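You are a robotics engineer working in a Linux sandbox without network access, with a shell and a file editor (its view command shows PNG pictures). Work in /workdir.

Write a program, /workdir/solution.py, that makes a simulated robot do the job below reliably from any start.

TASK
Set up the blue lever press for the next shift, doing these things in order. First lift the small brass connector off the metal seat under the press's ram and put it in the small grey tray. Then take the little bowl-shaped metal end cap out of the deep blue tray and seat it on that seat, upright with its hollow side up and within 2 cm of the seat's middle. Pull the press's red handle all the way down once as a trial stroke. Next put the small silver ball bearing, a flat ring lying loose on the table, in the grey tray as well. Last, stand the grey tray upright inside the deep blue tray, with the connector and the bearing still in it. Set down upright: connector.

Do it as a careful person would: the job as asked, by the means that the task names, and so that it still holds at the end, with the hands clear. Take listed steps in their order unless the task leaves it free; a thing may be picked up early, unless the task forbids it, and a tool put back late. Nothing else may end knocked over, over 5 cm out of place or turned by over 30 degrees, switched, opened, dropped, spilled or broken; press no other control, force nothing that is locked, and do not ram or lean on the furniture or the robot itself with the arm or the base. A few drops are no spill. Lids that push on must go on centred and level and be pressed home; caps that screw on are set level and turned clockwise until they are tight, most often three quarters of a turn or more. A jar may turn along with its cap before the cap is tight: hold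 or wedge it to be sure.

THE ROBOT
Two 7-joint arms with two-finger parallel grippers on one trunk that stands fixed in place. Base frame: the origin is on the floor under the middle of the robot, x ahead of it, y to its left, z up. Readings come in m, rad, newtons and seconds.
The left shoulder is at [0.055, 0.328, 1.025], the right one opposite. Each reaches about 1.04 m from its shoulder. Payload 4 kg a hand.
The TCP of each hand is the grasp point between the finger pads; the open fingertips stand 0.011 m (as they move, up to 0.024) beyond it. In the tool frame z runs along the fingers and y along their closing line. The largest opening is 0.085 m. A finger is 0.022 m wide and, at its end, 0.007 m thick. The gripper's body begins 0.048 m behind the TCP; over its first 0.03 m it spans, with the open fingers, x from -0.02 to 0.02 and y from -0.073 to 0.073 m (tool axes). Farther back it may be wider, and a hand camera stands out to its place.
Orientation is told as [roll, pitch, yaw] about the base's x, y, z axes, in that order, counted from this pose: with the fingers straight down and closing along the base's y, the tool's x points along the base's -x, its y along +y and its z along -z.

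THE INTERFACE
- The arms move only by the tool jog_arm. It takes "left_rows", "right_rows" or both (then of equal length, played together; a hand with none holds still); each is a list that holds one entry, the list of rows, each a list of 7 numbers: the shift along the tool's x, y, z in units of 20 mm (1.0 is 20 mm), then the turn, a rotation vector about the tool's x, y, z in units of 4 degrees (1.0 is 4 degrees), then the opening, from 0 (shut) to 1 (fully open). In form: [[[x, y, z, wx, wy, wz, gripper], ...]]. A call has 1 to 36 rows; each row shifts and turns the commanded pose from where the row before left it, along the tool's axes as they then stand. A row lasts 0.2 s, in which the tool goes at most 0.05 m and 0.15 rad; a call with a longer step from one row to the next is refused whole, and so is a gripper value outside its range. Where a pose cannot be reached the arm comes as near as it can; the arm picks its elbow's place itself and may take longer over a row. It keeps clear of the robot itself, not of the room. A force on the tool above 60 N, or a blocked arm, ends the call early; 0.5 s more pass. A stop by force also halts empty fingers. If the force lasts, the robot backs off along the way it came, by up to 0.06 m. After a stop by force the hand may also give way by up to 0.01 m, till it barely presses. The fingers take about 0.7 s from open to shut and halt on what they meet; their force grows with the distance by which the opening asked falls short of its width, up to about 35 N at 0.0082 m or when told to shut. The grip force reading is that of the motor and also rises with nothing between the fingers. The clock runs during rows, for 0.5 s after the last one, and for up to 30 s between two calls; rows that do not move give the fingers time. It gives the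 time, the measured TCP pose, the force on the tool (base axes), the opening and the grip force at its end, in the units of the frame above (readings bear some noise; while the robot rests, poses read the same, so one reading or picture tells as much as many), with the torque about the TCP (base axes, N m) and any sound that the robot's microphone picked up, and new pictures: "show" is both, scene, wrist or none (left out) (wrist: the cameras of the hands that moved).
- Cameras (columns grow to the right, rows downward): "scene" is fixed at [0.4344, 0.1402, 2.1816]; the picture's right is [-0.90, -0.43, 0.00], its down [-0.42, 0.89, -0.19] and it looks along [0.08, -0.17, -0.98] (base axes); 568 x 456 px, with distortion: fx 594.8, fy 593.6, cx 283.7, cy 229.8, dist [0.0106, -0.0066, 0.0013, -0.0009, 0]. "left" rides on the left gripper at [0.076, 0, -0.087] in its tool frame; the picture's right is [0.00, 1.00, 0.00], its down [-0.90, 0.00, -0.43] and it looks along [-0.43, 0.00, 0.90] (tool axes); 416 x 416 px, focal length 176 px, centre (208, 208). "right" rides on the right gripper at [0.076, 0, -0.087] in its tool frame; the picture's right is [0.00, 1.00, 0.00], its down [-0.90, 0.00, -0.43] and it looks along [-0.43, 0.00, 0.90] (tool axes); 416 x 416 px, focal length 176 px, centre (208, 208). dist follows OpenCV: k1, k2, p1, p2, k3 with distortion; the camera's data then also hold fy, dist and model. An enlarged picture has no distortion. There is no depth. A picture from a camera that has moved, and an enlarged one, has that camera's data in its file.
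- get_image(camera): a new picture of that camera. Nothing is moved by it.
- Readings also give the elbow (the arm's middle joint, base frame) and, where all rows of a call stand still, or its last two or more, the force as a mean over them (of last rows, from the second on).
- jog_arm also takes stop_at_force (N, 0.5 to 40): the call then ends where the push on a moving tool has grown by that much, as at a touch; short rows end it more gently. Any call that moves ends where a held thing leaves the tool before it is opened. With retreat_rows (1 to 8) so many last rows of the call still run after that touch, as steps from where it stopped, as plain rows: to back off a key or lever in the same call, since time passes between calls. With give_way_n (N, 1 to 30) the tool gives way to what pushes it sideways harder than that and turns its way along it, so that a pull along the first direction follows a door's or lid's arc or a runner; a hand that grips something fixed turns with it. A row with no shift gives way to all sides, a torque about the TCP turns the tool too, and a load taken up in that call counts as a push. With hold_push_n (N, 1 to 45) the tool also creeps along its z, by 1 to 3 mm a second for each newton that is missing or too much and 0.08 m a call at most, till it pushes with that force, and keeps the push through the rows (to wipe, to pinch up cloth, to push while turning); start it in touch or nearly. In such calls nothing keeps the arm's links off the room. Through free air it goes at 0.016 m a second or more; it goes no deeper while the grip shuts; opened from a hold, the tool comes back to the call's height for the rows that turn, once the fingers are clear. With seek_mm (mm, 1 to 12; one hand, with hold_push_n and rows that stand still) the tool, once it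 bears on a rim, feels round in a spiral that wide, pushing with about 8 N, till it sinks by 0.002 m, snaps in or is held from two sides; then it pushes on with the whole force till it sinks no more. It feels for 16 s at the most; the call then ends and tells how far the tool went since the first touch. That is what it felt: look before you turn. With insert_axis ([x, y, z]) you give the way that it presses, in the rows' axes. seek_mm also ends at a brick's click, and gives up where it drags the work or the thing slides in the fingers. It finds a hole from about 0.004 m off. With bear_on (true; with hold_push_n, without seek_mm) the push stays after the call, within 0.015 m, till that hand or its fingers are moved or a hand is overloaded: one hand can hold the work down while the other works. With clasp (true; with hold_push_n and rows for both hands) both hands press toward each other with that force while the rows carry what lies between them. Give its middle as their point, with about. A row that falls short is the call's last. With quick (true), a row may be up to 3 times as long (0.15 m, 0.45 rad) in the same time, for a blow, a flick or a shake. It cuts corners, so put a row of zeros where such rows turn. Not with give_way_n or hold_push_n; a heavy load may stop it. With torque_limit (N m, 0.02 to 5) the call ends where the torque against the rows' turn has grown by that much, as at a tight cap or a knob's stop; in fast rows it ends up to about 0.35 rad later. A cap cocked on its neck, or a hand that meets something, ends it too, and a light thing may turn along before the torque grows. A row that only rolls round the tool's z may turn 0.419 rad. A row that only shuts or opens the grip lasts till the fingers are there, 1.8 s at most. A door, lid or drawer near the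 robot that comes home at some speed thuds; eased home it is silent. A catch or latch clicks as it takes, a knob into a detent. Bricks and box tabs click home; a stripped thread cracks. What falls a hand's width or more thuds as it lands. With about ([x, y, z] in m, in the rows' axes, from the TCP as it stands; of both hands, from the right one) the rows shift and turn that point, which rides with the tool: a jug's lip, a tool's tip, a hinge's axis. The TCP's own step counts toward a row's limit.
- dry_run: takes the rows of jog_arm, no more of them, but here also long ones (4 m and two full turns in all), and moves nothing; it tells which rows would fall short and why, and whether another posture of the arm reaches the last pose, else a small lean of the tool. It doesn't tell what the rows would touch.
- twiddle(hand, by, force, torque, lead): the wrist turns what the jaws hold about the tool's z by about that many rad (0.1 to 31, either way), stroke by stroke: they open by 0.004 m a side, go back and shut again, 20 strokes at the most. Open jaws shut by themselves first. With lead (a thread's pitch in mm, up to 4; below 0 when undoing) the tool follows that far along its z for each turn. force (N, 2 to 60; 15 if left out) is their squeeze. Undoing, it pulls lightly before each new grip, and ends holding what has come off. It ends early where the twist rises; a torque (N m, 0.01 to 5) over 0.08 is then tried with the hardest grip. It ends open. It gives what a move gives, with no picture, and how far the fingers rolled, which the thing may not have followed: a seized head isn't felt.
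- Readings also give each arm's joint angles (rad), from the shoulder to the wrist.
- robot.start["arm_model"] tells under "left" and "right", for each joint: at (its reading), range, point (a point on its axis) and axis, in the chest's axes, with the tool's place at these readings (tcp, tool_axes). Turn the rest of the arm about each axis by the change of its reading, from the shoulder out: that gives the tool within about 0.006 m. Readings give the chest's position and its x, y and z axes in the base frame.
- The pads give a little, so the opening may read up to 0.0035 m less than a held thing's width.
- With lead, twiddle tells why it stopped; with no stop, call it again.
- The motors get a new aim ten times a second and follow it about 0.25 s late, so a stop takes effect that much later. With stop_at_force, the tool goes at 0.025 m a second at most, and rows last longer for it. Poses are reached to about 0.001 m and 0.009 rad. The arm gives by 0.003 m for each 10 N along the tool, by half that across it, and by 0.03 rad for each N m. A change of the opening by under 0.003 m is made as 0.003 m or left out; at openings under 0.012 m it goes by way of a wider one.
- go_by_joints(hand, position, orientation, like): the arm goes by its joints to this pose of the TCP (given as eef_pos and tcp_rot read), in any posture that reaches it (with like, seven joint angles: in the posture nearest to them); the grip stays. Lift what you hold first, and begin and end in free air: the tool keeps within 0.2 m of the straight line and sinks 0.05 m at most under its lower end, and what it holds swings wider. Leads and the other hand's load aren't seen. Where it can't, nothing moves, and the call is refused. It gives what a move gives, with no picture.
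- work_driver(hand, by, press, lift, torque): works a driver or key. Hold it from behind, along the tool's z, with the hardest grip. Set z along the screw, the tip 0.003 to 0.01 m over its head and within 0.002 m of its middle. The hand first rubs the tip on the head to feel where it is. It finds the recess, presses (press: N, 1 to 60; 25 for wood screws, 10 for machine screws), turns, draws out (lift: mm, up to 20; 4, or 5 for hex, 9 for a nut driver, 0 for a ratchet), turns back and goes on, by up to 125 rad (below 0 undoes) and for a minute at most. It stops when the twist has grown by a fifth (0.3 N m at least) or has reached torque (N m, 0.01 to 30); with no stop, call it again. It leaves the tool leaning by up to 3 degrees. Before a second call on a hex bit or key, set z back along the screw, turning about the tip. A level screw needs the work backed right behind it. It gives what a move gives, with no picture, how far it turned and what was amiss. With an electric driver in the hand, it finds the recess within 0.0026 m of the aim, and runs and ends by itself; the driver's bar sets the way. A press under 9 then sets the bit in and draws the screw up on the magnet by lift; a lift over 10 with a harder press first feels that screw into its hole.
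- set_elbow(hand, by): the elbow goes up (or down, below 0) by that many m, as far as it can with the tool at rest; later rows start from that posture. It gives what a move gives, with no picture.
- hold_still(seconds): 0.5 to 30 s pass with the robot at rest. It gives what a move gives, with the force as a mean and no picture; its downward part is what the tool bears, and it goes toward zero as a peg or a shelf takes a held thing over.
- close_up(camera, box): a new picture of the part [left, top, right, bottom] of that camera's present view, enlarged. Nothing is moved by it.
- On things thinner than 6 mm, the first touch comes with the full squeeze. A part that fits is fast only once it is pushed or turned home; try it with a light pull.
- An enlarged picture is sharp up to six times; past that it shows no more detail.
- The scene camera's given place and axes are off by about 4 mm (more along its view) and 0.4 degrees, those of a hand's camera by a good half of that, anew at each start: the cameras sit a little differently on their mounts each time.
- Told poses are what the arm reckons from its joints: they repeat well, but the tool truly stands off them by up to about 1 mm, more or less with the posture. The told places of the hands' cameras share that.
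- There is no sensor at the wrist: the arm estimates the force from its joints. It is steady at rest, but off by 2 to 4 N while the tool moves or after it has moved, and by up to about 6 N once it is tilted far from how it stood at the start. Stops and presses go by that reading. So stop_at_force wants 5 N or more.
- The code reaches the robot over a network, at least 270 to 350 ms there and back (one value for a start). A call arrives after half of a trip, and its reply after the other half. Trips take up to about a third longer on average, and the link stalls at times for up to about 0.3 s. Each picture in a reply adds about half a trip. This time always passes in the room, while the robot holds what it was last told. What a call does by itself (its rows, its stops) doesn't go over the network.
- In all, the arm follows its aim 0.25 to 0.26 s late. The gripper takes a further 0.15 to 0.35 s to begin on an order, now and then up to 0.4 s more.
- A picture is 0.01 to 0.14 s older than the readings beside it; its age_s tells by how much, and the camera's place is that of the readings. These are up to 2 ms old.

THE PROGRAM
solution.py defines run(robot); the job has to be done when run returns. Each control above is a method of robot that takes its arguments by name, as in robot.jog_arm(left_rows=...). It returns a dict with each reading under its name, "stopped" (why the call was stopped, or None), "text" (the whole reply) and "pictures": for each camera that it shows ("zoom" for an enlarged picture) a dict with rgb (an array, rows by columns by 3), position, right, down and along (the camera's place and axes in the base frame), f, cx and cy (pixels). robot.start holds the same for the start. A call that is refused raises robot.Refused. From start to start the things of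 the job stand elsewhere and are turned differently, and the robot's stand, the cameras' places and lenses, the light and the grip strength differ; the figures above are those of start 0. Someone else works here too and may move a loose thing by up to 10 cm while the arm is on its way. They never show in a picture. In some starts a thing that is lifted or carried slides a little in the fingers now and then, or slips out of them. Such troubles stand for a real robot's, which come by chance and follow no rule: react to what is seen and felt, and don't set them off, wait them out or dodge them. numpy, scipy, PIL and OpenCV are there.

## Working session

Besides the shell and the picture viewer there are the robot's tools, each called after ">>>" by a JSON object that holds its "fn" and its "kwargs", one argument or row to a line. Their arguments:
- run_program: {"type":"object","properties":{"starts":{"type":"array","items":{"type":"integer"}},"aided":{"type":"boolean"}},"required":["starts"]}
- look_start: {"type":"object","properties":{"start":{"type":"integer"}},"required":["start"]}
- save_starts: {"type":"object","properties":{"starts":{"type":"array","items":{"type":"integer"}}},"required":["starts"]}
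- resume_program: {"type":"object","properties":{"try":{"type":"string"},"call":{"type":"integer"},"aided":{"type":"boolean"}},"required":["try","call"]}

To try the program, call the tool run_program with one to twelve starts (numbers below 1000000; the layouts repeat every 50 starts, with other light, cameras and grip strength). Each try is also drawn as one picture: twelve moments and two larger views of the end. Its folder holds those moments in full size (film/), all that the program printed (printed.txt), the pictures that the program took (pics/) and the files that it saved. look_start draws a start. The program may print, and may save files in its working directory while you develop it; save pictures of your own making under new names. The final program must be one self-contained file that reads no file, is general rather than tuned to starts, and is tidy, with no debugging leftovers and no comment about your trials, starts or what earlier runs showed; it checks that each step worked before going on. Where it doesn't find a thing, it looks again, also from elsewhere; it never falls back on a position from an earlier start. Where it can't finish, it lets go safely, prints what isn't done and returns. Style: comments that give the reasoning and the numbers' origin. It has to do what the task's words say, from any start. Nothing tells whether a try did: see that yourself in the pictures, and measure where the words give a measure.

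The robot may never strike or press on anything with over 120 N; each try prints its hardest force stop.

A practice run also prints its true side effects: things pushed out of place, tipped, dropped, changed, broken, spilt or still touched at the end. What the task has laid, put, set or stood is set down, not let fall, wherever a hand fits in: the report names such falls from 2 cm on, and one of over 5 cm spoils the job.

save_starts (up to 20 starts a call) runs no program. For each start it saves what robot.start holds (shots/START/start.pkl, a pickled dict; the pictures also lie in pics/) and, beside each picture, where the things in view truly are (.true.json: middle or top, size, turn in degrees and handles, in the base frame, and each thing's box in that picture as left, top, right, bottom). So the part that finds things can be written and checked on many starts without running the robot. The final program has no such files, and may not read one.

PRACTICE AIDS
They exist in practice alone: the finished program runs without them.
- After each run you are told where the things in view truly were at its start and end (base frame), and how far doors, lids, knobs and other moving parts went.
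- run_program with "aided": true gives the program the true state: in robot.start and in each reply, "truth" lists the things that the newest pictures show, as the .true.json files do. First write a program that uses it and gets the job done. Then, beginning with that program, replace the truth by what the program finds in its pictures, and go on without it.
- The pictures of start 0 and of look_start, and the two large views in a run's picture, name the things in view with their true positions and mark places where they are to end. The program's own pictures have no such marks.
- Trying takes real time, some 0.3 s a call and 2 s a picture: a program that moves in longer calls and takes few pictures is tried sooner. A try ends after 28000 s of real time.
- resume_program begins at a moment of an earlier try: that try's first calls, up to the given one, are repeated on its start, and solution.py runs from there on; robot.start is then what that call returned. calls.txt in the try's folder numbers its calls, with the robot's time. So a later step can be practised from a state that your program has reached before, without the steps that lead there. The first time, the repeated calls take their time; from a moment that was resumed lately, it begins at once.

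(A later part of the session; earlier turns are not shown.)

```bash
cd /workdir && cat dev/p5_job.py
```

```text
# ---------------------------------------------------------------------------
# The job.  It keeps a record of where everything is, always does the first
# step that the record shows to be open, and corrects the record by looking.
# ---------------------------------------------------------------------------
STEPS = {"connector": "the connector stands in the grey tray", "cap": "the cap is on the seat",
         "stroke": "the trial stroke is made", "bearing": "the bearing is in the grey tray",
         "grey": "the grey tray stands in the blue one"}
HOME = {"connector": "grey", "bearing": "grey", "grey": "blue", "cap": "seat"}
# The least score at which a fit counts as the thing.
SURE = {"press": 0.4, "seat": 0.25, "blue": 0.38, "grey": 0.32, "cap": 0.28, "bearing": 0.28, "connector": 0.3}
MOVED_BY = 0.12        # someone may move a thing by 10 cm
CAP_CENTRED = 0.003    # the seat's pocket leaves it 2 mm a side; further off, it lies on the rim
CAP_SEATED = 0.012     # the 2 cm that are asked, less what the scene camera may be off


class Job:
    def __init__(self, robot):
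        self.rig = Rig(robot)
        self.eyes = Eyes(self.rig)
        self.bench = None
        self.held = None        # (name, hand, grip) while something is carried
        self.doubted = {"cap", "bearing"}   # things to be looked for before the next plan
        self.fell = set()       # things that slipped and have not been set down by hand since
        self.seatings = 0       # how often the cap has been put on the seat
        self.pressed = False    # the ram has been down since the cap was last seen
        self.stroked = self.tray_handy = self.tray_shifted = False

    # ----- looking ---------------------------------------------------------
    def seat(self):
        return self.bench.press[:3, 3] + SEAT_Z * UP

    def record(self, name, T):
        """Notes a new pose; what lies in a tray has gone along with it."""
        if name in TRAY_HALF and name in self.bench.things:
            change = T @ np.linalg.inv(self.bench.things[name])
            for rider in riders(self.bench, name)[1:]:
                self.record(rider, change @ self.bench.things[rider])
        # A round part is given the press's turn, so that grips square to the press are among those tried.
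        round_part = name in PART_SHAPE and upright(T)
        self.bench.things[name] = pose(self.bench.press[:3, :3], T[:3, 3]) if round_part else T

    def around(self, name):
        """The bench without this thing, and without the parts whose places are in doubt."""
        return self.bench.without(*riders(self.bench, name), *self.doubted.intersection(PART_SHAPE))

    def fit(self, view, name, spots, share=1.0):
        """Looks for a thing resting at any of these spots, and records it if it scores this share of SURE."""
        clear = self.around(name)
        spots = np.column_stack([spots[:, :2], clear.level(spots[:, :2])])
        fits = []
        for part in (spots[spots[:, 2] < PLATE_Z], spots[spots[:, 2] >= PLATE_Z]):
            if len(part):
                fits.append(find_thing(view.down_to(part[:, 2].max() + height_of(name), clear), name, part))
        T, score, _ = max(fits, key=lambda fit: fit[1])
        if score < share * SURE[name]:
            return False
        if name in TRAY_HALF and name in self.bench.things:   # its two ends look alike
            T = max(alike(name, T), key=lambda same: same[:3, 0] @ self.bench.things[name][:3, 0])
        self.record(name, T)
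        return True

    def view(self, camera, centre=None, radius=0.0):
        view = self.eyes.view(camera, centre, radius)
        if self.held:
            name, hand, grip = self.held
            view.hide(apply(self.rig.tool(hand) @ np.linalg.inv(grip.tool), thing_cloud(name)), 0.002)
        return view

    def see(self, camera, name, reach):
        """Whether a thing is seen within reach of its place on record."""
        middle = middle_of(name, self.bench.things[name])
        view = self.view(camera, middle, reach + radius_of(name) + 0.008)
        return self.fit(view, name, disc(middle, reach, SEARCH[name][0]))

    def see_seat(self, hand, reach):
        """Whether a near look shows the seat; the press's place is then corrected by it."""
        press = self.bench.press
        view = self.view(hand, self.seat(), reach + 0.05).down_to(SEAT_Z + SEAT_RIM, self.bench)
        T, score, _ = search(view, "seat", disc(press[:3, 3], reach, SEARCH["seat"][0]), [pose(press[:3, :3])])
        if score >= SURE["seat"]:
            self.bench.press = T
        return score >= SURE["seat"]

    def peek(self, point):
        hand, joints = plan_peek(self.rig, self.bench, point)
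        self.rig.go(hand, joints, self.bench)
        self.rig.grip(hand, MAX_OPENING)
        return hand

    def park(self):
        for hand in sorted(HANDS, key=lambda hand: -self.rig.tool(hand)[2, 3]):   # the upper hand first
            self.rig.park(hand, self.bench)

    def hunt(self, name, near=None):
        """Searches the whole table, with the scene camera first and a hand's where that cannot see."""
        self.park()
        clear = self.around(name)
        spots = apply(clear.press, grid(*(np.arange(a, b, SEARCH[name][0]) for a, b in TABLE_SPAN.T), [0.0]))
        spots[:, 2] = clear.level(spots[:, :2])
        whole = self.view("scene")
        if name in PART_SHAPE:   # too small to be sure of in the whole picture
            spots = spots[clear.distance(spots + 0.006 * UP, False) > 0.005]
        elif self.fit(whole, name, spots):
            return
        near = spots.mean(0) if near is None else near
        from_above = whole.down_to(TABLE_Z + 0.02, clear).shows(spots) & (name in PART_SHAPE)
        unseen = np.ones(len(spots), bool)
        for _ in range(24):
            spot = spots[(np.linalg.norm(spots - near, axis=1) + 0.4 * ~from_above + 9 * ~unseen).argmin()]
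            apart = np.linalg.norm(spots - spot, axis=1)
            if from_above[apart.argmin()]:
                self.park()
                camera, view = "scene", self.view("scene", spot, 0.16)
                from_above &= apart > 0.14
            else:
                camera = self.peek(spot)
                view = self.view(camera)
                unseen &= apart > 0.04
            # A likely match in the wide picture has to be borne out by an enlarged one.
            if self.fit(view, name, spots[apart < 0.2], 0.8 if name in PART_SHAPE else 1.0) and self.see(camera, name, 0.02):
                return
            unseen &= ~(view.down_to(TABLE_Z + 0.02, clear).shows(spots, 0.015) & (apart < 0.2))
            if not unseen.any():
                break
        raise Setback(f"the {name} was not found")

    def check_trays(self):
        """Looks with the scene camera whether a tray has been moved, and then puts its record right."""
        whole, moved = self.view("scene"), False
        for name in [n for n in TRAY_HALF if not (self.held and self.held[0] == n)]:
            before = self.bench.things[name]
            clear = self.bench.without(*riders(self.bench, name))
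            T, score, seen = polish(whole.down_to(before[2, 3] + height_of(name), clear), name, before, 0.004)
            if seen > 0.5 and (score < SURE[name] or np.linalg.norm(T[:3, 3] - before[:3, 3]) > 0.014):
                moved |= self.fit(whole, name, disc(before[:3, 3], MOVED_BY, SEARCH[name][0]))
        if moved:
            raise Setback("a tray has been moved")

    def survey(self):
        for hand in HANDS:   # this leads away from the table, so it needs no knowledge of it
            self.rig.swing(hand, [self.rig.parked[hand]])
        press, score, _ = find_press(self.view("scene"))
        if score < SURE["press"]:
            raise Setback("the press was not found")
        self.bench = Bench(press)
        for name in TRAY_HALF:
            self.hunt(name)
        # The scene camera may be 15 mm off, but alike for all things: the seat tells by how much.
        hand = self.peek(self.seat())
        if not self.see_seat(hand, 0.03):
            raise Setback("the seat was not seen")
        shift = self.bench.press[:3, 3] - press[:3, 3]
        self.eyes.scene_shift += shift
        self.bench.things = {name: shifted(T, shift) for name, T in self.bench.things.items()}
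        self.record("connector", pose(p=self.seat()))
        if not self.see(hand, "connector", 0.03):
            self.doubted.add("connector")

    def find(self, name):
        """Makes sure of where a thing is now."""
        things = self.bench.things
        if name == "cap" and self.pressed:   # it is on the seat, or else stuck on the ram
            hand = self.peek(self.seat())
            self.see_seat(hand, 0.008)
            if not self.see(hand, name, CAP_SEATED):
                self.record(name, shifted(self.bench.press, HANGING_Z * UP))
            self.pressed = False
        elif name not in things:
            self.hunt(name, things["blue"][:3, 3] if name == "cap" else None)
        elif not self.see("scene", name, 0.015):
            self.hunt(name, things[name][:3, 3])

    def follow(self, hand, name):
        """Looks at a thing from the hand.  Returns the small correction to its pose on record."""
        if name == "seat":   # it is fixed, so if it is hidden now the last look still holds
            before = self.seat()
            self.see_seat(hand, 0.008)
            return pose(p=self.seat() - before)
        before = self.bench.things[name]
        if not (self.see(hand, name, 0.015) or self.see(hand, name, MOVED_BY)):
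            self.doubted.add(name)
            raise Setback(f"the {name} is not where it was")
        change = self.bench.things[name] @ np.linalg.inv(before)
        outline = apply(before, thing_cloud(name))
        if np.linalg.norm(apply(change, outline) - outline, axis=1).max() > 0.015:
            raise Setback(f"the {name} has been moved")
        return change

    def in_hand(self):
        """The grip as the hand's camera sees it, since the thing may have slid between the fingers."""
        name, hand, grip = self.held
        tool = self.rig.tool(hand)
        guess = tool @ np.linalg.inv(grip.tool)
        view = self.eyes.view(hand, guess[:3, 3], radius_of(name) + 0.012)
        T, score, _ = search(view, name, disc(guess[:3, 3], 0.010, SEARCH[name][0]), [pose(guess[:3, :3])])
        # Its size in the picture tells how far along the line of sight it is.
        sight = T[:3, 3] + height_of(name) * UP - view.origin
        T, score, _ = max((polish(view, name, shifted(T, sight * drop / -sight[2]), 0.0)
                           for drop in np.arange(-0.002, 0.0071, 0.001)), key=lambda fit: fit[1])
        return np.linalg.inv(T) @ tool if score > SURE[name] else grip.tool

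    def done(self, step):
        if step == "stroke":
            return self.stroked
        T = self.bench.things.get(step)
        if T is None or not upright(T) or step in self.fell or (self.held and self.held[0] == step):
            return False
        if step == "cap":   # the ram's mouth centres what three careful tries could not
            off = np.abs((T[:3, 3] - self.seat()) @ self.bench.press[:3, :3]).max()
            return off < (CAP_SEATED if self.stroked else CAP_CENTRED * (1 + (self.seatings >= 3)))
        return lies_in(self.bench, step, HOME[step])

    # ----- handling --------------------------------------------------------
    def holds(self, hand, width):
        # The pads give, so the opening reads up to 3.5 mm less than the thing's width.
        return -0.0045 < self.rig.opening(hand) - width < 0.003

    def take(self, name, leg):
        rig, hand, tool, bite = self.rig, leg.hand, leg.approach[-1], leg.grip.bite
        landmark = "seat" if hangs(self.bench, name) else name
        rig.grip(hand, max(bite.wide, 0.05))   # wide enough for the camera to see past the fingers
        rig.go(hand, leg.joints, self.bench)
        self.check_trays()
        for gap in (LOOK_GAP, 0.0):
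            tool = self.follow(hand, landmark) @ tool
            around = self.bench if name == "grey" else self.bench.without(name)
            if around.room(tool[None], bite.wide)[0] < TIGHT_ROOM / 2:
                raise Setback(f"the grip on the {name} is too cramped")
            if gap:
                rig.grip(hand, bite.wide)
                rig.move(hand, backed_off(self.bench, tool, gap), step=0.012)
        if rig.blocked(hand, backed_off(self.bench, tool, 0.01), 8, 0.005) or rig.blocked(hand, tool, 8, 0.003):
            self.doubted.add(name)
            raise Setback(f"the fingers met something on the way to the {name}")
        rig.grip(hand, 0.0)
        if not self.holds(hand, bite.width):
            self.doubted.add(name)
            raise Setback(f"the grip on the {name} missed")
        self.held = (name, hand, leg.grip)
        if name == "grey":   # the grip says which of its two like ends is which
            self.bench.things[name] = tool @ np.linalg.inv(leg.grip.tool)
        rig.move(hand, shifted(rig.aim[hand], leg.carry[0][:3, 3] - leg.approach[-1][:3, 3]), step=0.003)

    def put(self, name, leg):
        rig, hand, tool, bite = self.rig, leg.hand, leg.carry[-1], leg.grip.bite
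        goal = tool @ np.linalg.inv(leg.grip.tool)
        rig.move(hand, *leg.carry[1:-2], step=0.015)
        self.check_trays()
        if leg.final:
            goal = self.follow(hand, HOME[name]) @ goal
        tool = goal @ (self.in_hand() if leg.final and name in ("cap", "grey") else leg.grip.tool)
        above = backed_off(self.bench, tool, 0.01)
        if in_press(self.bench, tool):
            rig.move(hand, above, step=0.008)
        else:
            rig.move(hand, shifted(above, (rig.aim[hand][2, 3] - above[2, 3]) * UP))
        # The force reading wanders by a few newtons, so a touch counts only when it comes twice.
        for goal_now, step in ((above, 0.005), (shifted(tool, -0.003 * UP), 0.0015)):
            if rig.feel(hand, goal_now, 6, step) and (rig.aim[hand][2, 3] < tool[2, 3] + 0.001
                                                       or rig.feel(hand, goal_now, 6, 0.0015)):
                break
        if rig.tool(hand)[2, 3] > tool[2, 3] + 0.012:
            raise Setback(f"something is in the way of the {name}")
        if not self.holds(hand, bite.width):
            raise Setback(f"the {name} slipped")
        rig.grip(hand, bite.loose)
        self.held = None
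        self.fell.discard(name)
        self.seatings += name == "cap" and leg.final
        self.record(name, goal)
        self.doubted.update(riders(self.bench, name))
        drift = rig.aim[hand][:3, 3] - leg.carry[-1][:3, 3]
        rig.move(hand, *[shifted(T, drift) for T in leg.retreat], step=0.012)
        rig.grip(hand, 0.07)   # so that the camera sees past the fingers
        if name == "cap" and leg.final:
            self.follow(hand, "seat")
        self.doubted -= {n for n in riders(self.bench, name) if self.see(hand, n, 0.025)}

    def withdraw(self):
        """After a setback: notes whether the load is lost, and brings the hands out into the open."""
        rig = self.rig
        if self.held and not self.holds(self.held[1], self.held[2].bite.width):
            name, hand, grip = self.held
            self.record(name, standing(place_of(rig.tool(hand) @ np.linalg.inv(grip.tool)), TABLE_Z))
            self.doubted.update(riders(self.bench, name))
            self.fell.add(name)
            self.held = None
        for hand in HANDS:
            rig.aim[hand] = rig.tool(hand)
            if self.held and self.held[1] == hand:
                continue
            if rig.asked[hand] == 0.0:
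                rig.grip(hand, rig.opening(hand) + 0.01)
            poses = np.array([backed_off(self.bench, rig.aim[hand], by) for by in np.arange(0, 0.2, 0.01)])
            free = np.flatnonzero(self.bench.room(poses, rig.asked[hand]) > SWING_ROOM)
            if len(free) and free[0]:
                rig.move(hand, poses[1], poses[free[0]], step=0.012)

    def stroke(self):
        """Pulls the handle down to its stop and leads it back."""
        rig, bench = self.rig, self.bench
        stroke, fork = plan_stripping(rig, bench) or (plan_stroke(rig, bench), None)
        if stroke is None:
            raise Setback("no way to pull the handle was found")
        hand, joints, style = stroke[1:]
        helper = TWIN[hand]

        def arc(*degrees):
            return stroke_poses(bench.press, *style, LEVER_REST + np.radians(np.arange(*degrees)))

        def swept():
            x, _, z = apply(np.linalg.inv(bench.press) @ rig.tool(hand), 0.006 * UP) - PIVOT
            return np.degrees(np.arctan2(-x, z) - LEVER_REST)

        if fork:
            rig.grip(helper, 0.07)
            rig.go(helper, fork[0], bench)
            waiting, over = rig.aim[helper], self.follow(helper, "seat") @ fork[1]
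            self.follow(helper, "cap")
            rig.grip(helper, FORK)
            bench = bench.but(guest=rig.as_guest(helper, rig.joints(helper)))
        rig.grip(hand, MAX_OPENING)
        rig.go(hand, joints, bench)
        rig.move(hand, arc(0, 1)[0], step=0.012)
        try:
            rig.grip(hand, 0.0)
            if not self.holds(hand, 2 * HANDLE_RADIUS):
                raise Setback("the grip on the handle missed")
            self.pressed = True
            self.doubted.add("cap")
            # The ram reaches the cap at about 70 degrees; from there the hand feels for the stop.
            if not rig.play(hand, arc(2, 69, 2)):
                for _ in range(3):   # friction in the cap may feel like the stop
                    rig.play(hand, arc(swept() + 0.5, 84, 0.5), stop_at_force=18)
                    if swept() > np.degrees(LEVER_SWEEP) - 0.4:
                        break
            self.stroked = swept() > 70 and self.holds(hand, 2 * HANDLE_RADIUS)
            if fork:
                rig.move(helper, backed_off(bench, over, 0.01), step=0.008)
                rig.feel(helper, over, 6, 0.002)
        finally:
            # The lever is sprung: it is led back up, not let fly, and slowly while the ram leaves the cap.
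            if self.holds(hand, 2 * HANDLE_RADIUS):
                back = arc(0, max(swept(), 0.1), 0.5)[::-1]
                rig.play(hand, np.concatenate([back[:20], back[20::5], back[-1:]]))
            rig.grip(hand, MAX_OPENING)
            rig.move(hand, rig.aim[hand] @ pose(p=-0.10 * UP), step=0.012)
        if fork:
            rig.move(helper, backed_off(bench, over, 0.01), waiting, step=0.008)
        rig.park(hand, bench)
        if not self.stroked:
            raise Setback("the handle did not go all the way down")

    # ----- deciding --------------------------------------------------------
    def next_leg(self, step):
        """The thing that has to be moved next for this step, and the leg for it (None if there is none)."""
        rig, bench = self.rig, self.bench
        if self.held:   # it is set down on the table if it is not its turn, or its place has to be searched for
            name = self.held[0]
            return name, plan_transfer(rig, bench, name, self.held[1:], name != step or HOME[name] in self.doubted)
        if hangs(bench, step):
            return step, plan_unhanging(rig, bench)
        if not self.tray_handy:   # if the grey tray needs a stop on its way, it makes that leg while it is empty
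            leg = plan_transfer(rig, bench, "grey")
            if leg and not leg.final:
                return "grey", leg
            self.tray_handy = True
        leg = plan_transfer(rig, bench, step)
        if leg is None and HOME[step] == "grey" and not self.tray_shifted:   # it may do with the tray elsewhere
            self.tray_shifted = True
            return "grey", plan_transfer(rig, bench, "grey", must_stop=True)
        return step, leg

    def open_steps(self):
        return [step for step in STEPS if self.bench is None or not self.done(step)]

    def advance(self):
        """Does one piece of the first open step.  Returns whether there was any."""
        if self.bench is None or "connector" not in self.bench.things:
            self.survey()
        for name in [n for n in (*TRAY_HALF, *PART_SHAPE) if n in self.doubted and not self.held]:
            self.find(name)
            self.doubted.discard(name)
        steps = self.open_steps()
        if not steps:
            return False
        if steps[0] == "stroke" and not self.held:
            self.stroke()
            return True
        name, leg = self.next_leg(steps[0])
        if leg is None:
            self.doubted.add(name)
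            self.fell.discard(name)   # if it fell into its place and cannot be taken again, it stays there
            raise Setback(f"no way to move the {name} was found")
        if not self.held:
            self.take(name, leg)
        self.put(name, leg)
        self.tray_shifted &= name == "grey"
        return True

    def work(self):
        """Goes on until a last look at everything, with the hands away, shows the job done."""
        setbacks, upset, checked = Counter(), False, False
        for _ in range(60):
            try:
                if upset:
                    upset = False
                    self.withdraw()
                if self.advance():
                    checked = False
                elif checked:
                    return
                else:
                    self.park()
                    self.doubted.update(HOME)
                    checked = True
            except (Setback, self.rig.robot.Refused) as why:
                print(f"{why}; looking again")
                upset = self.bench is not None
                setbacks[str(why)] += 1
                if setbacks[str(why)] > 3:
                    return

    def leave(self):
        """Sets down whatever is still held, and takes the hands away."""
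        self.withdraw()
        if self.held:
            name, hand, grip = self.held
            self.rig.feel(hand, shifted(self.rig.aim[hand], -0.3 * UP), 6, 0.004)
            self.rig.grip(hand, grip.bite.loose)
            self.held = None
            self.withdraw()
        self.park()


def run(robot):
    job = Job(robot)
    job.work()
    missing = [STEPS[step] for step in STEPS if step in job.open_steps() or step in job.doubted]
    try:
        if job.bench:
            job.leave()
    except (Setback, robot.Refused) as why:
        print(f"the hands could not be taken away: {why}")
    print("Not done, or not confirmed: " + "; ".join(missing) if missing else "The press is set up.")
```

```bash
cd /workdir && cat dev/p2_rig.py && cat dev/x_debug.py && cat dev/summ.sh dev/ed.py
```

```text
# ---------------------------------------------------------------------------
# Moving the robot.
# ---------------------------------------------------------------------------
HANDS = ("left", "right")
TWIN = {"left": "right", "right": "left"}
JOINT_SLACK = 0.10    # rad kept from every limit, so that the arm follows the predicted path
SWING_ROOM = 0.035    # gap kept during free swings, whose path is known least well


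class Rig:
    def __init__(self, robot):
        self.robot, self.state = robot, robot.start
        chest = pose(np.array(self.state["chest axes"]).T, self.state["chest position"])
        self.arms = {h: Arm(self.state["arm_model"][h], chest) for h in HANDS}
        self.asked = {h: MAX_OPENING for h in HANDS}
        self.aim = {h: self.tool(h) for h in HANDS}   # the commanded poses, from which rows count
        # Parked, an arm is swung aside at its first joint, off the table and out of the scene camera's way.
        self.parked = {h: np.maximum(self.joints(h) - 1.2 * np.eye(7)[0], self.arms[h].limits[:, 0] + 0.05)
                       for h in HANDS}
        self.random = np.random.default_rng(0)

    def tool(self, hand):
        R = Rotation.from_euler("xyz", self.state[hand + "_tcp_rot"]).as_matrix() @ TOOL_DOWN
        return pose(R, self.state[hand + "_eef_pos"])

    def joints(self, hand):
        return np.array(self.state[hand + "_joint angles"])

    def opening(self, hand):
        return self.state[hand + "_opening"]

    def force(self, hand):
        return np.array(self.state[hand + "_contact_force"])

    def play(self, hand, poses, **options):
        """Runs through the poses, one a row.  Returns why it was stopped, or None."""
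        for first in range(0, len(poses), 36):
            rows = []
            for T in poses[first:first + 36]:
                step = np.linalg.inv(self.aim[hand]) @ T
                rows.append([*map(float, step[:3, 3] / 0.02), *map(float, np.degrees(rotvec_of(step[:3, :3])) / 4),
                             self.asked[hand] / MAX_OPENING])
                self.aim[hand] = T
            self.state = self.robot.jog_arm(**{hand + "_rows": [rows]}, **options)
            why = self.state["stopped"] or ("out of reach" if "out of reach" in self.state["text"] else None)
            if why:
                self.aim[hand] = self.tool(hand)
                return why
        return None

    def feel(self, hand, goal, force, step):
        """Creeps toward goal.  Returns whether something was touched on the way."""
        why = self.play(hand, between(self.aim[hand], goal, step), stop_at_force=force)
        if why and "as much as was asked" not in why:
            raise Setback(f"the {hand} hand was stopped: {why}")
        return bool(why)

    def blocked(self, hand, goal, force, step):
        """Whether the way to goal is barred.  A false touch, from the wandering reading, does not come twice."""
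        return all(self.feel(hand, goal, force, step) and np.linalg.norm(self.tool(hand)[:3, 3] - goal[:3, 3]) > 0.002
                   for _ in range(2))

    def move(self, hand, *corners, step=0.02):
        """Goes through free air by these poses."""
        for _ in range(2):
            why = self.play(hand, through([self.aim[hand], *corners], step, 4 * step)[1:])
            if why:
                raise Setback(f"the {hand} hand was stopped: {why}")
            # Poses are reached to about 1 mm.  More than that means the aim on record has drifted.
            if np.linalg.norm(self.tool(hand)[:3, 3] - corners[-1][:3, 3]) < 0.0025:
                return
            self.aim[hand], corners = self.tool(hand), corners[-1:]

    def grip(self, hand, width):
        self.asked[hand] = float(np.clip(width, 0.0, MAX_OPENING))
        self.play(hand, [self.aim[hand]])
        return self.opening(hand)

    def body(self, hand, q):
        """Centres of balls that cover an arm with its hand, and their radii."""
        arm = self.arms[hand]
        ends = np.array([[0, 0, -0.03, 0.08], [0.03, 0, -0.12, 0.08], [0, 0, -0.21, 0.05]])
        balls = arm.balls(q)
        return (np.concatenate([balls, apply(arm.forward(q)[0], ends[:, :3])], 1),
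                np.concatenate([np.full(balls.shape[1], LINK_RADIUS), ends[:, 3]]))

    def as_guest(self, hand, q):
        """An arm at these joint angles, as an obstacle for the other one."""
        centres, radii = self.body(hand, q[None])
        return np.column_stack([centres[0], radii])

    def arm_room(self, hand, q, bench):
        """For rows of joint angles: the gap to the bench and to the rest of the robot, the other arm parked."""
        centres, radii = self.body(hand, q)
        links = centres[:, 2:-3]
        gaps = [bench.distance(links).min(-1) - LINK_RADIUS,
                1.80 - centres[..., 2].max(-1),                                    # lamps, scene camera
                (rod_distance(centres, (-0.05, 0, 0), (-0.05, 0, 2.5), 0.035) - radii).min(-1)]   # mast
        for arm in self.arms.values():                                            # the arms' own posts
            gaps.append((rod_distance(centres[:, -5:], arm.shoulder - UP, arm.shoulder, 0.055) - radii[-5:]).min(-1))
        theirs, their_radii = self.body(TWIN[hand], self.parked[TWIN[hand]][None])
        apart = np.linalg.norm(centres[:, :, None] - theirs[0], axis=-1) - radii[:, None] - their_radii
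        return np.min(gaps + [apart.min((1, 2))], 0)

    def swing_room(self, hand, q, bench):
        tool_room = bench.room(self.arms[hand].forward(q)[0], self.asked[hand])
        return np.minimum(tool_room, self.arm_room(hand, q, bench))

    def route(self, hand, goal, bench):
        """Joint angles to pass through on a clear way to goal, the shortest that is found."""
        arm, start = self.arms[hand], self.joints(hand)
        ends = self.swing_room(hand, np.array([start, goal]), bench)

        def clear(a, b):
            q = np.linspace(a, b, int(np.abs(b - a).max() / 0.05) + 2)
            # Near the two ends the gap may be as small as it is there, but has to open up.
            need = np.minimum(SWING_ROOM, np.minimum(ends[0] + 0.05 * np.abs(q - start).max(1),
                                                     ends[1] + 0.05 * np.abs(q - goal).max(1)) - 0.004)
            return all(np.all(self.swing_room(hand, q[k], bench) >= need[k])
                       for k in (slice(None, None, 6), slice(None)))

        def raised(q, by):
            q = q[None]
            for T in between(arm.forward(q)[0][0], shifted(arm.forward(q)[0][0], by)):
                nearer, miss = arm.solve(q, T)
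                if miss[0] > 2e-3 or arm.slack(nearer)[0] < 0.03:
                    break
                q = nearer
            return q[0]

        def drawn_in(q):
            return raised(q, 0.15 * UP + 0.10 * unit((arm.shoulder - arm.forward(q[None])[0][0, :3, 3]) * [1, 1, 0]))

        if clear(start, goal):
            return [goal]
        firsts = [[]] + [[q] for q in [drawn_in(start)] if clear(start, q)]
        lasts = [[]] + [[q] for q in [drawn_in(goal)] if clear(q, goal)]
        middles = (start + goal) / 2 + self.random.normal(size=(400, 7)) * np.linspace(0.2, 1.3, 400)[:, None]
        middles = middles[arm.slack(middles) > JOINT_SLACK]
        middles = middles[self.swing_room(hand, middles, bench) > 2 * SWING_ROOM]
        for middle in [[]] + [[q] for q in middles]:
            for first, last in itertools.product(firsts, lasts):
                inner = [(first or [start])[0], *middle, (last or [goal])[0]]
                if all(clear(a, b) for a, b in zip(inner[:-1], inner[1:])):
                    return first + middle + last + [goal]
        raise Setback(f"no clear way for the {hand} arm")

    def swing(self, hand, corners):
        """Goes by these joint angles, in legs short enough for go_by_joints to take them as they are."""
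        for corner in corners:
            way = np.linspace(self.joints(hand), corner, 61)[1:]
            # Near a straight wrist a longer leg may end in another posture than the one asked for.
            stride = np.where(np.abs(way[:, 5]) < 0.4, 0.2, 1.0)
            effort = np.cumsum(np.abs(way[1] - way[0]).max() / stride)
            for share in np.linspace(0, 1, int(effort[-1]) + 2)[1:]:
                self.swing_leg(hand, way[np.searchsorted(effort, share * effort[-1])])

    def swing_leg(self, hand, q):
        T = self.arms[hand].forward(q[None])[0][0]
        angles = Rotation.from_matrix(T[:3, :3] @ TOOL_DOWN).as_euler("xyz")
        try:
            self.state = self.robot.go_by_joints(hand=hand, position=T[:3, 3].tolist(),
                                                 orientation=angles.tolist(), like=q.tolist())
        except self.robot.Refused as why:
            if np.abs(q - self.joints(hand)).max() < 0.15:
                raise Setback(f"the {hand} arm refused a swing: {why}")
            self.swing_leg(hand, (self.joints(hand) + q) / 2)
            return self.swing_leg(hand, q)
        self.aim[hand] = T
        if self.state["stopped"] or np.abs(self.joints(hand) - q).max() > 0.25:
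            self.aim[hand] = self.tool(hand)
            raise Setback(f"the {hand} arm did not swing as planned: {self.state['stopped']}")

    def park(self, hand, bench):
        if np.abs(self.joints(hand) - self.parked[hand]).max() > 0.3:
            twin = self.as_guest(TWIN[hand], self.joints(TWIN[hand]))
            self.swing(hand, self.route(hand, self.parked[hand], bench.but(guest=twin)))

    def go(self, hand, goal, bench):
        """The other arm makes way first, unless it is meant to stay."""
        if bench.guest is None:
            self.park(TWIN[hand], bench)
        self.swing(hand, self.route(hand, goal, bench))


# ======================= development hooks (not part of the final file) =======================
import pickle, time, traceback
np.set_printoptions(precision=4, suppress=True, linewidth=200)
import builtins
_F = open('dbg.txt', 'w')
def print(*a, **k):
    builtins.print(*a, file=_F, flush=True)
    if a and isinstance(a[0], str) and (a[0].startswith(('END', 'Not done', 'The press is', 'Traceback')) or 'looking again' in a[0]): builtins.print(a[0][:60] if 'looking again' in a[0] else a[0])
_D = dict(truth={}, n=0, t=0, cam='', t0=time.time())
_NAMES = {'hose connector': 'connector', 'end cap': 'cap', 'ball bearing': 'bearing', 'ball bearing tray': 'grey',
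          'end cap tray': 'blue', 'lever press nest': 'seat', 'lever press handle': 'handle'}
class _Spy:
    def __init__(s, r): s.r = r; s.start = r.start; s.Refused = r.Refused; s.note(r.start)
    def note(s, out):
        _D['t'] = out.get('t', _D['t'])
        if out.get('pictures'):
            _D['truth'] = {_NAMES[t['name']]: t for t in out.get('truth') or [] if t['name'] in _NAMES}
    def __getattr__(s, k):
        def f(**kw):
            out = getattr(s.r, k)(**kw); s.note(out); _D['n'] += 1
            if 'camera' in kw: _D['cam'] = kw['camera'] + ('z' if 'box' in kw else '')
            else:
                h = kw.get('hand') or ('left' if 'left_rows' in kw else 'right')
                extra = [l for l in out['text'].split('\n') if not l.startswith(('t:', 'left_', 'right_', 'chest')) and 'allow a turn' not in l and l.strip()]
                if extra or 'stop_at_force' in kw:
                    print('   #%d t%.0f %s %s' % (_D['n'], _D['t'], k, h), out[h + '_eef_pos'], 'F', out[h + '_contact_force'], 'op', out[h + '_opening'], ' '.join(extra)[:150])
            return out
        return f
_search = search
_LOG = []
def search(view, name, spots, turns, tries=4):
    T, sc, seen = _search(view, name, spots, turns, tries)
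    t = _D['truth'].get('seat' if name == 'press' else name); e = ''
    if t and T is not None:
        p = np.array(t.get('centre', t.get('top')))
        e = 'err %5.1f %5.1f' % tuple((T[:2, 3] - p[:2]) * 1e3)
        if name in TRAY_HALF: e += ' yaw %.1f' % np.degrees(wrap(place_of(T)[2] - np.radians(t['yaw']), np.pi))
        if t.get('tilt'): e += ' TILT %s' % t['tilt']
        if not upright(T): e += ' (fallen model)'
        if 'foot_top_z' in t: e += ' dz %.0f' % ((T[2, 3] - t['foot_top_z'][0]) * 1e3)
    if T is not None and (upright(T) or sc * (0.55 if name == 'cap' else 1) > 0.26): print('   #%d t%.0f see %-9s %-6s s%.2f v%.2f' % (_D['n'], _D['t'], name, _D['cam'], sc, seen), None if T is None else T[:3, 3], e)
    v = copy.copy(view); v.layers = {}; v.rgb = cv2.imencode('.png', np.uint8(view.rgb))[1]; v.open = cv2.imencode('.png', view.open)[1]
    if upright(turns[0]): _LOG.append(dict(n=_D['n'], cam=_D['cam'], name=name, view=v.__dict__, T=T, score=sc, seen=seen, truth=_D['truth'],
                     centre=spots.mean(0) if len(spots) else None, nspots=len(spots)))
    return T, sc, seen
def _wrap(cls, name):
    g = getattr(cls, name)
    def f(self, *a, **k):
        d = ''
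        if a and isinstance(a[-1], Leg):
            L = a[-1]; R = L.grip.tool
            d = '%s %s lean %.0f%s cost %.1f final %s' % (a[0], L.hand, np.degrees(np.arccos(min(1, -R[2, 2]))), 'u' if R[2, 0] > 1e-3 else 'd', L.cost, L.final)
        elif a: d = str(a[0])
        print('#%d t%.0f [%.0fs] %s %s' % (_D['n'], _D['t'], time.time() - _D['t0'], name, d))
        return g(self, *a, **k)
    setattr(cls, name, f)
for _n in ('take', 'put', 'stroke', 'hunt', 'peek', 'withdraw', 'find'): _wrap(Job, _n)
_grip = Rig.grip
def _g(self, hand, width):
    o = _grip(self, hand, width)
    if width == 0: print('   #%d shut: %.4f' % (_D['n'], o), self.force(hand))
    return o
Rig.grip = _g
_sl = Rig.swing_leg
def _s(self, hand, q):
    q0 = self.joints(hand)
    try: _sl(self, hand, q)
    finally:
        if np.abs(self.joints(hand) - q).max() > 0.15: print('   #%d SWING' % _D['n'], hand, 'from', q0.round(2), 'ask', q.round(2), 'got', self.joints(hand).round(2))
Rig.swing_leg = _s
_einit = Eyes.__init__
def _e(self, rig): _einit(self, rig); print('mount', self.mount)
Eyes.__init__ = _e
_ih = Job.in_hand
def _i(self):
    g = _ih(self); name, hand, grip = self.held; T = self.rig.tool(hand) @ np.linalg.inv(g); t = _D['truth'].get(name)
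    print('   in hand: slid', (np.linalg.inv(self.rig.tool(hand) @ np.linalg.inv(grip.tool)) @ T)[:3, 3] * 1e3,
          t and 'err %s tilt %s' % ((T[:3, 3] - [*t['centre'][:2], t['foot_top_z'][0]]) * 1e3, t['tilt']))
    return g
Job.in_hand = _i
import os
_adv = Job.advance
def _a(self):
    st = {k: v for k, v in vars(self).items() if k not in ('rig', 'eyes', 'bench', 'held')}
    st['_bench'] = self.bench and dict(vars(self.bench)); st['_held'] = self.held and (self.held[0], self.held[1], (self.held[2].tool, tuple(self.held[2].bite), self.held[2].cost))
    st['_rig'] = dict(asked=self.rig.asked, aim=self.rig.aim); st['_eyes'] = dict(mount=self.eyes.mount, scene_shift=self.eyes.scene_shift)
    pickle.dump(st, open('state_%03d.pkl' % _D['n'], 'wb'))
    return _adv(self)
Job.advance = _a
_jinit = Job.__init__
def _j(self, robot):
    if 'arm_model' in robot.start and robot.start['t'] < 1:
        pickle.dump({k: v for k, v in robot.start.items() if k != 'truth'}, open('first.pkl', 'wb'))
        return _jinit(self, robot)
    run_dir, n = open('/workdir/dev/resume.txt').read().split()[:2]
    now = robot.start; robot.start = pickle.load(open('/workdir/runs/%s/first.pkl' % run_dir, 'rb'))
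    pickle.dump(robot.start, open('first.pkl', 'wb'))
    st = pickle.load(open('/workdir/runs/%s/state_%03d.pkl' % (run_dir, int(n)), 'rb')); _D['n'] = int(n)
    self.rig = Rig(robot); self.eyes = Eyes.__new__(Eyes); self.eyes.rig = self.rig
    self.eyes.first = {c: View(p) for c, p in robot.start['pictures'].items()}; self.eyes.first_tool = {h: self.rig.tool(h) for h in HANDS}
    vars(self.eyes).update(st.pop('_eyes')); vars(self.rig).update(st.pop('_rig'))
    self.rig.state = robot.hold_still(seconds=0.5)
    self.bench = Bench(None); vars(self.bench).update(st.pop('_bench')); h = st.pop('_held')
    self.held = h and (h[0], h[1], Grip(h[2][0], Bite(*h[2][1]), h[2][2])); vars(self).update(st)
    if os.path.exists('/workdir/dev/hook.py'): exec(open('/workdir/dev/hook.py').read(), globals(), {'job': self})
Job.__init__ = _j
_run = run
def run(robot):
    try: _run(_Spy(robot))
    except Exception: print(traceback.format_exc())
    finally: pickle.dump(_LOG, open('log.pkl', 'wb'))
    print('END #%d t%.0f [%.0fs]' % (_D['n'], _D['t'], time.time() - _D['t0']))
#!/bin/bash
# usage: summ.sh 021  -> compact story of each run
for d in /workdir/runs/$1*; do echo "== $(basename $d)"; grep -E "looking again|Traceback|SWING|^#.*(take|stroke)|^Not done" $d/dbg.txt | sed -E 's/ t[0-9]+ \[[0-9]+s\] / /; s/the (left|right) hand was stopped.*left the tool.*/SLIP/; s/; looking again//; s/take //; s/lean //; s/ cost / c/; s/ final True//; s/ final False/*/; s/left/L/; s/right/R/' | tr '\n' ';' | cut -c1-${2:-900}; echo; done
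def sub(f,a,b,n=1):
    s=open(f).read(); assert s.count(a)>=1,(f,a); 
    if n==1: assert s.count(a)==1,(f,a,s.count(a))
    open(f,'w').write(s.replace(a,b))
def between(f,a,b,new):
    s=open(f).read(); i=s.index(a); j=s.index(b,i) if b else len(s); open(f,'w').write(s[:i]+new+s[j:])
```

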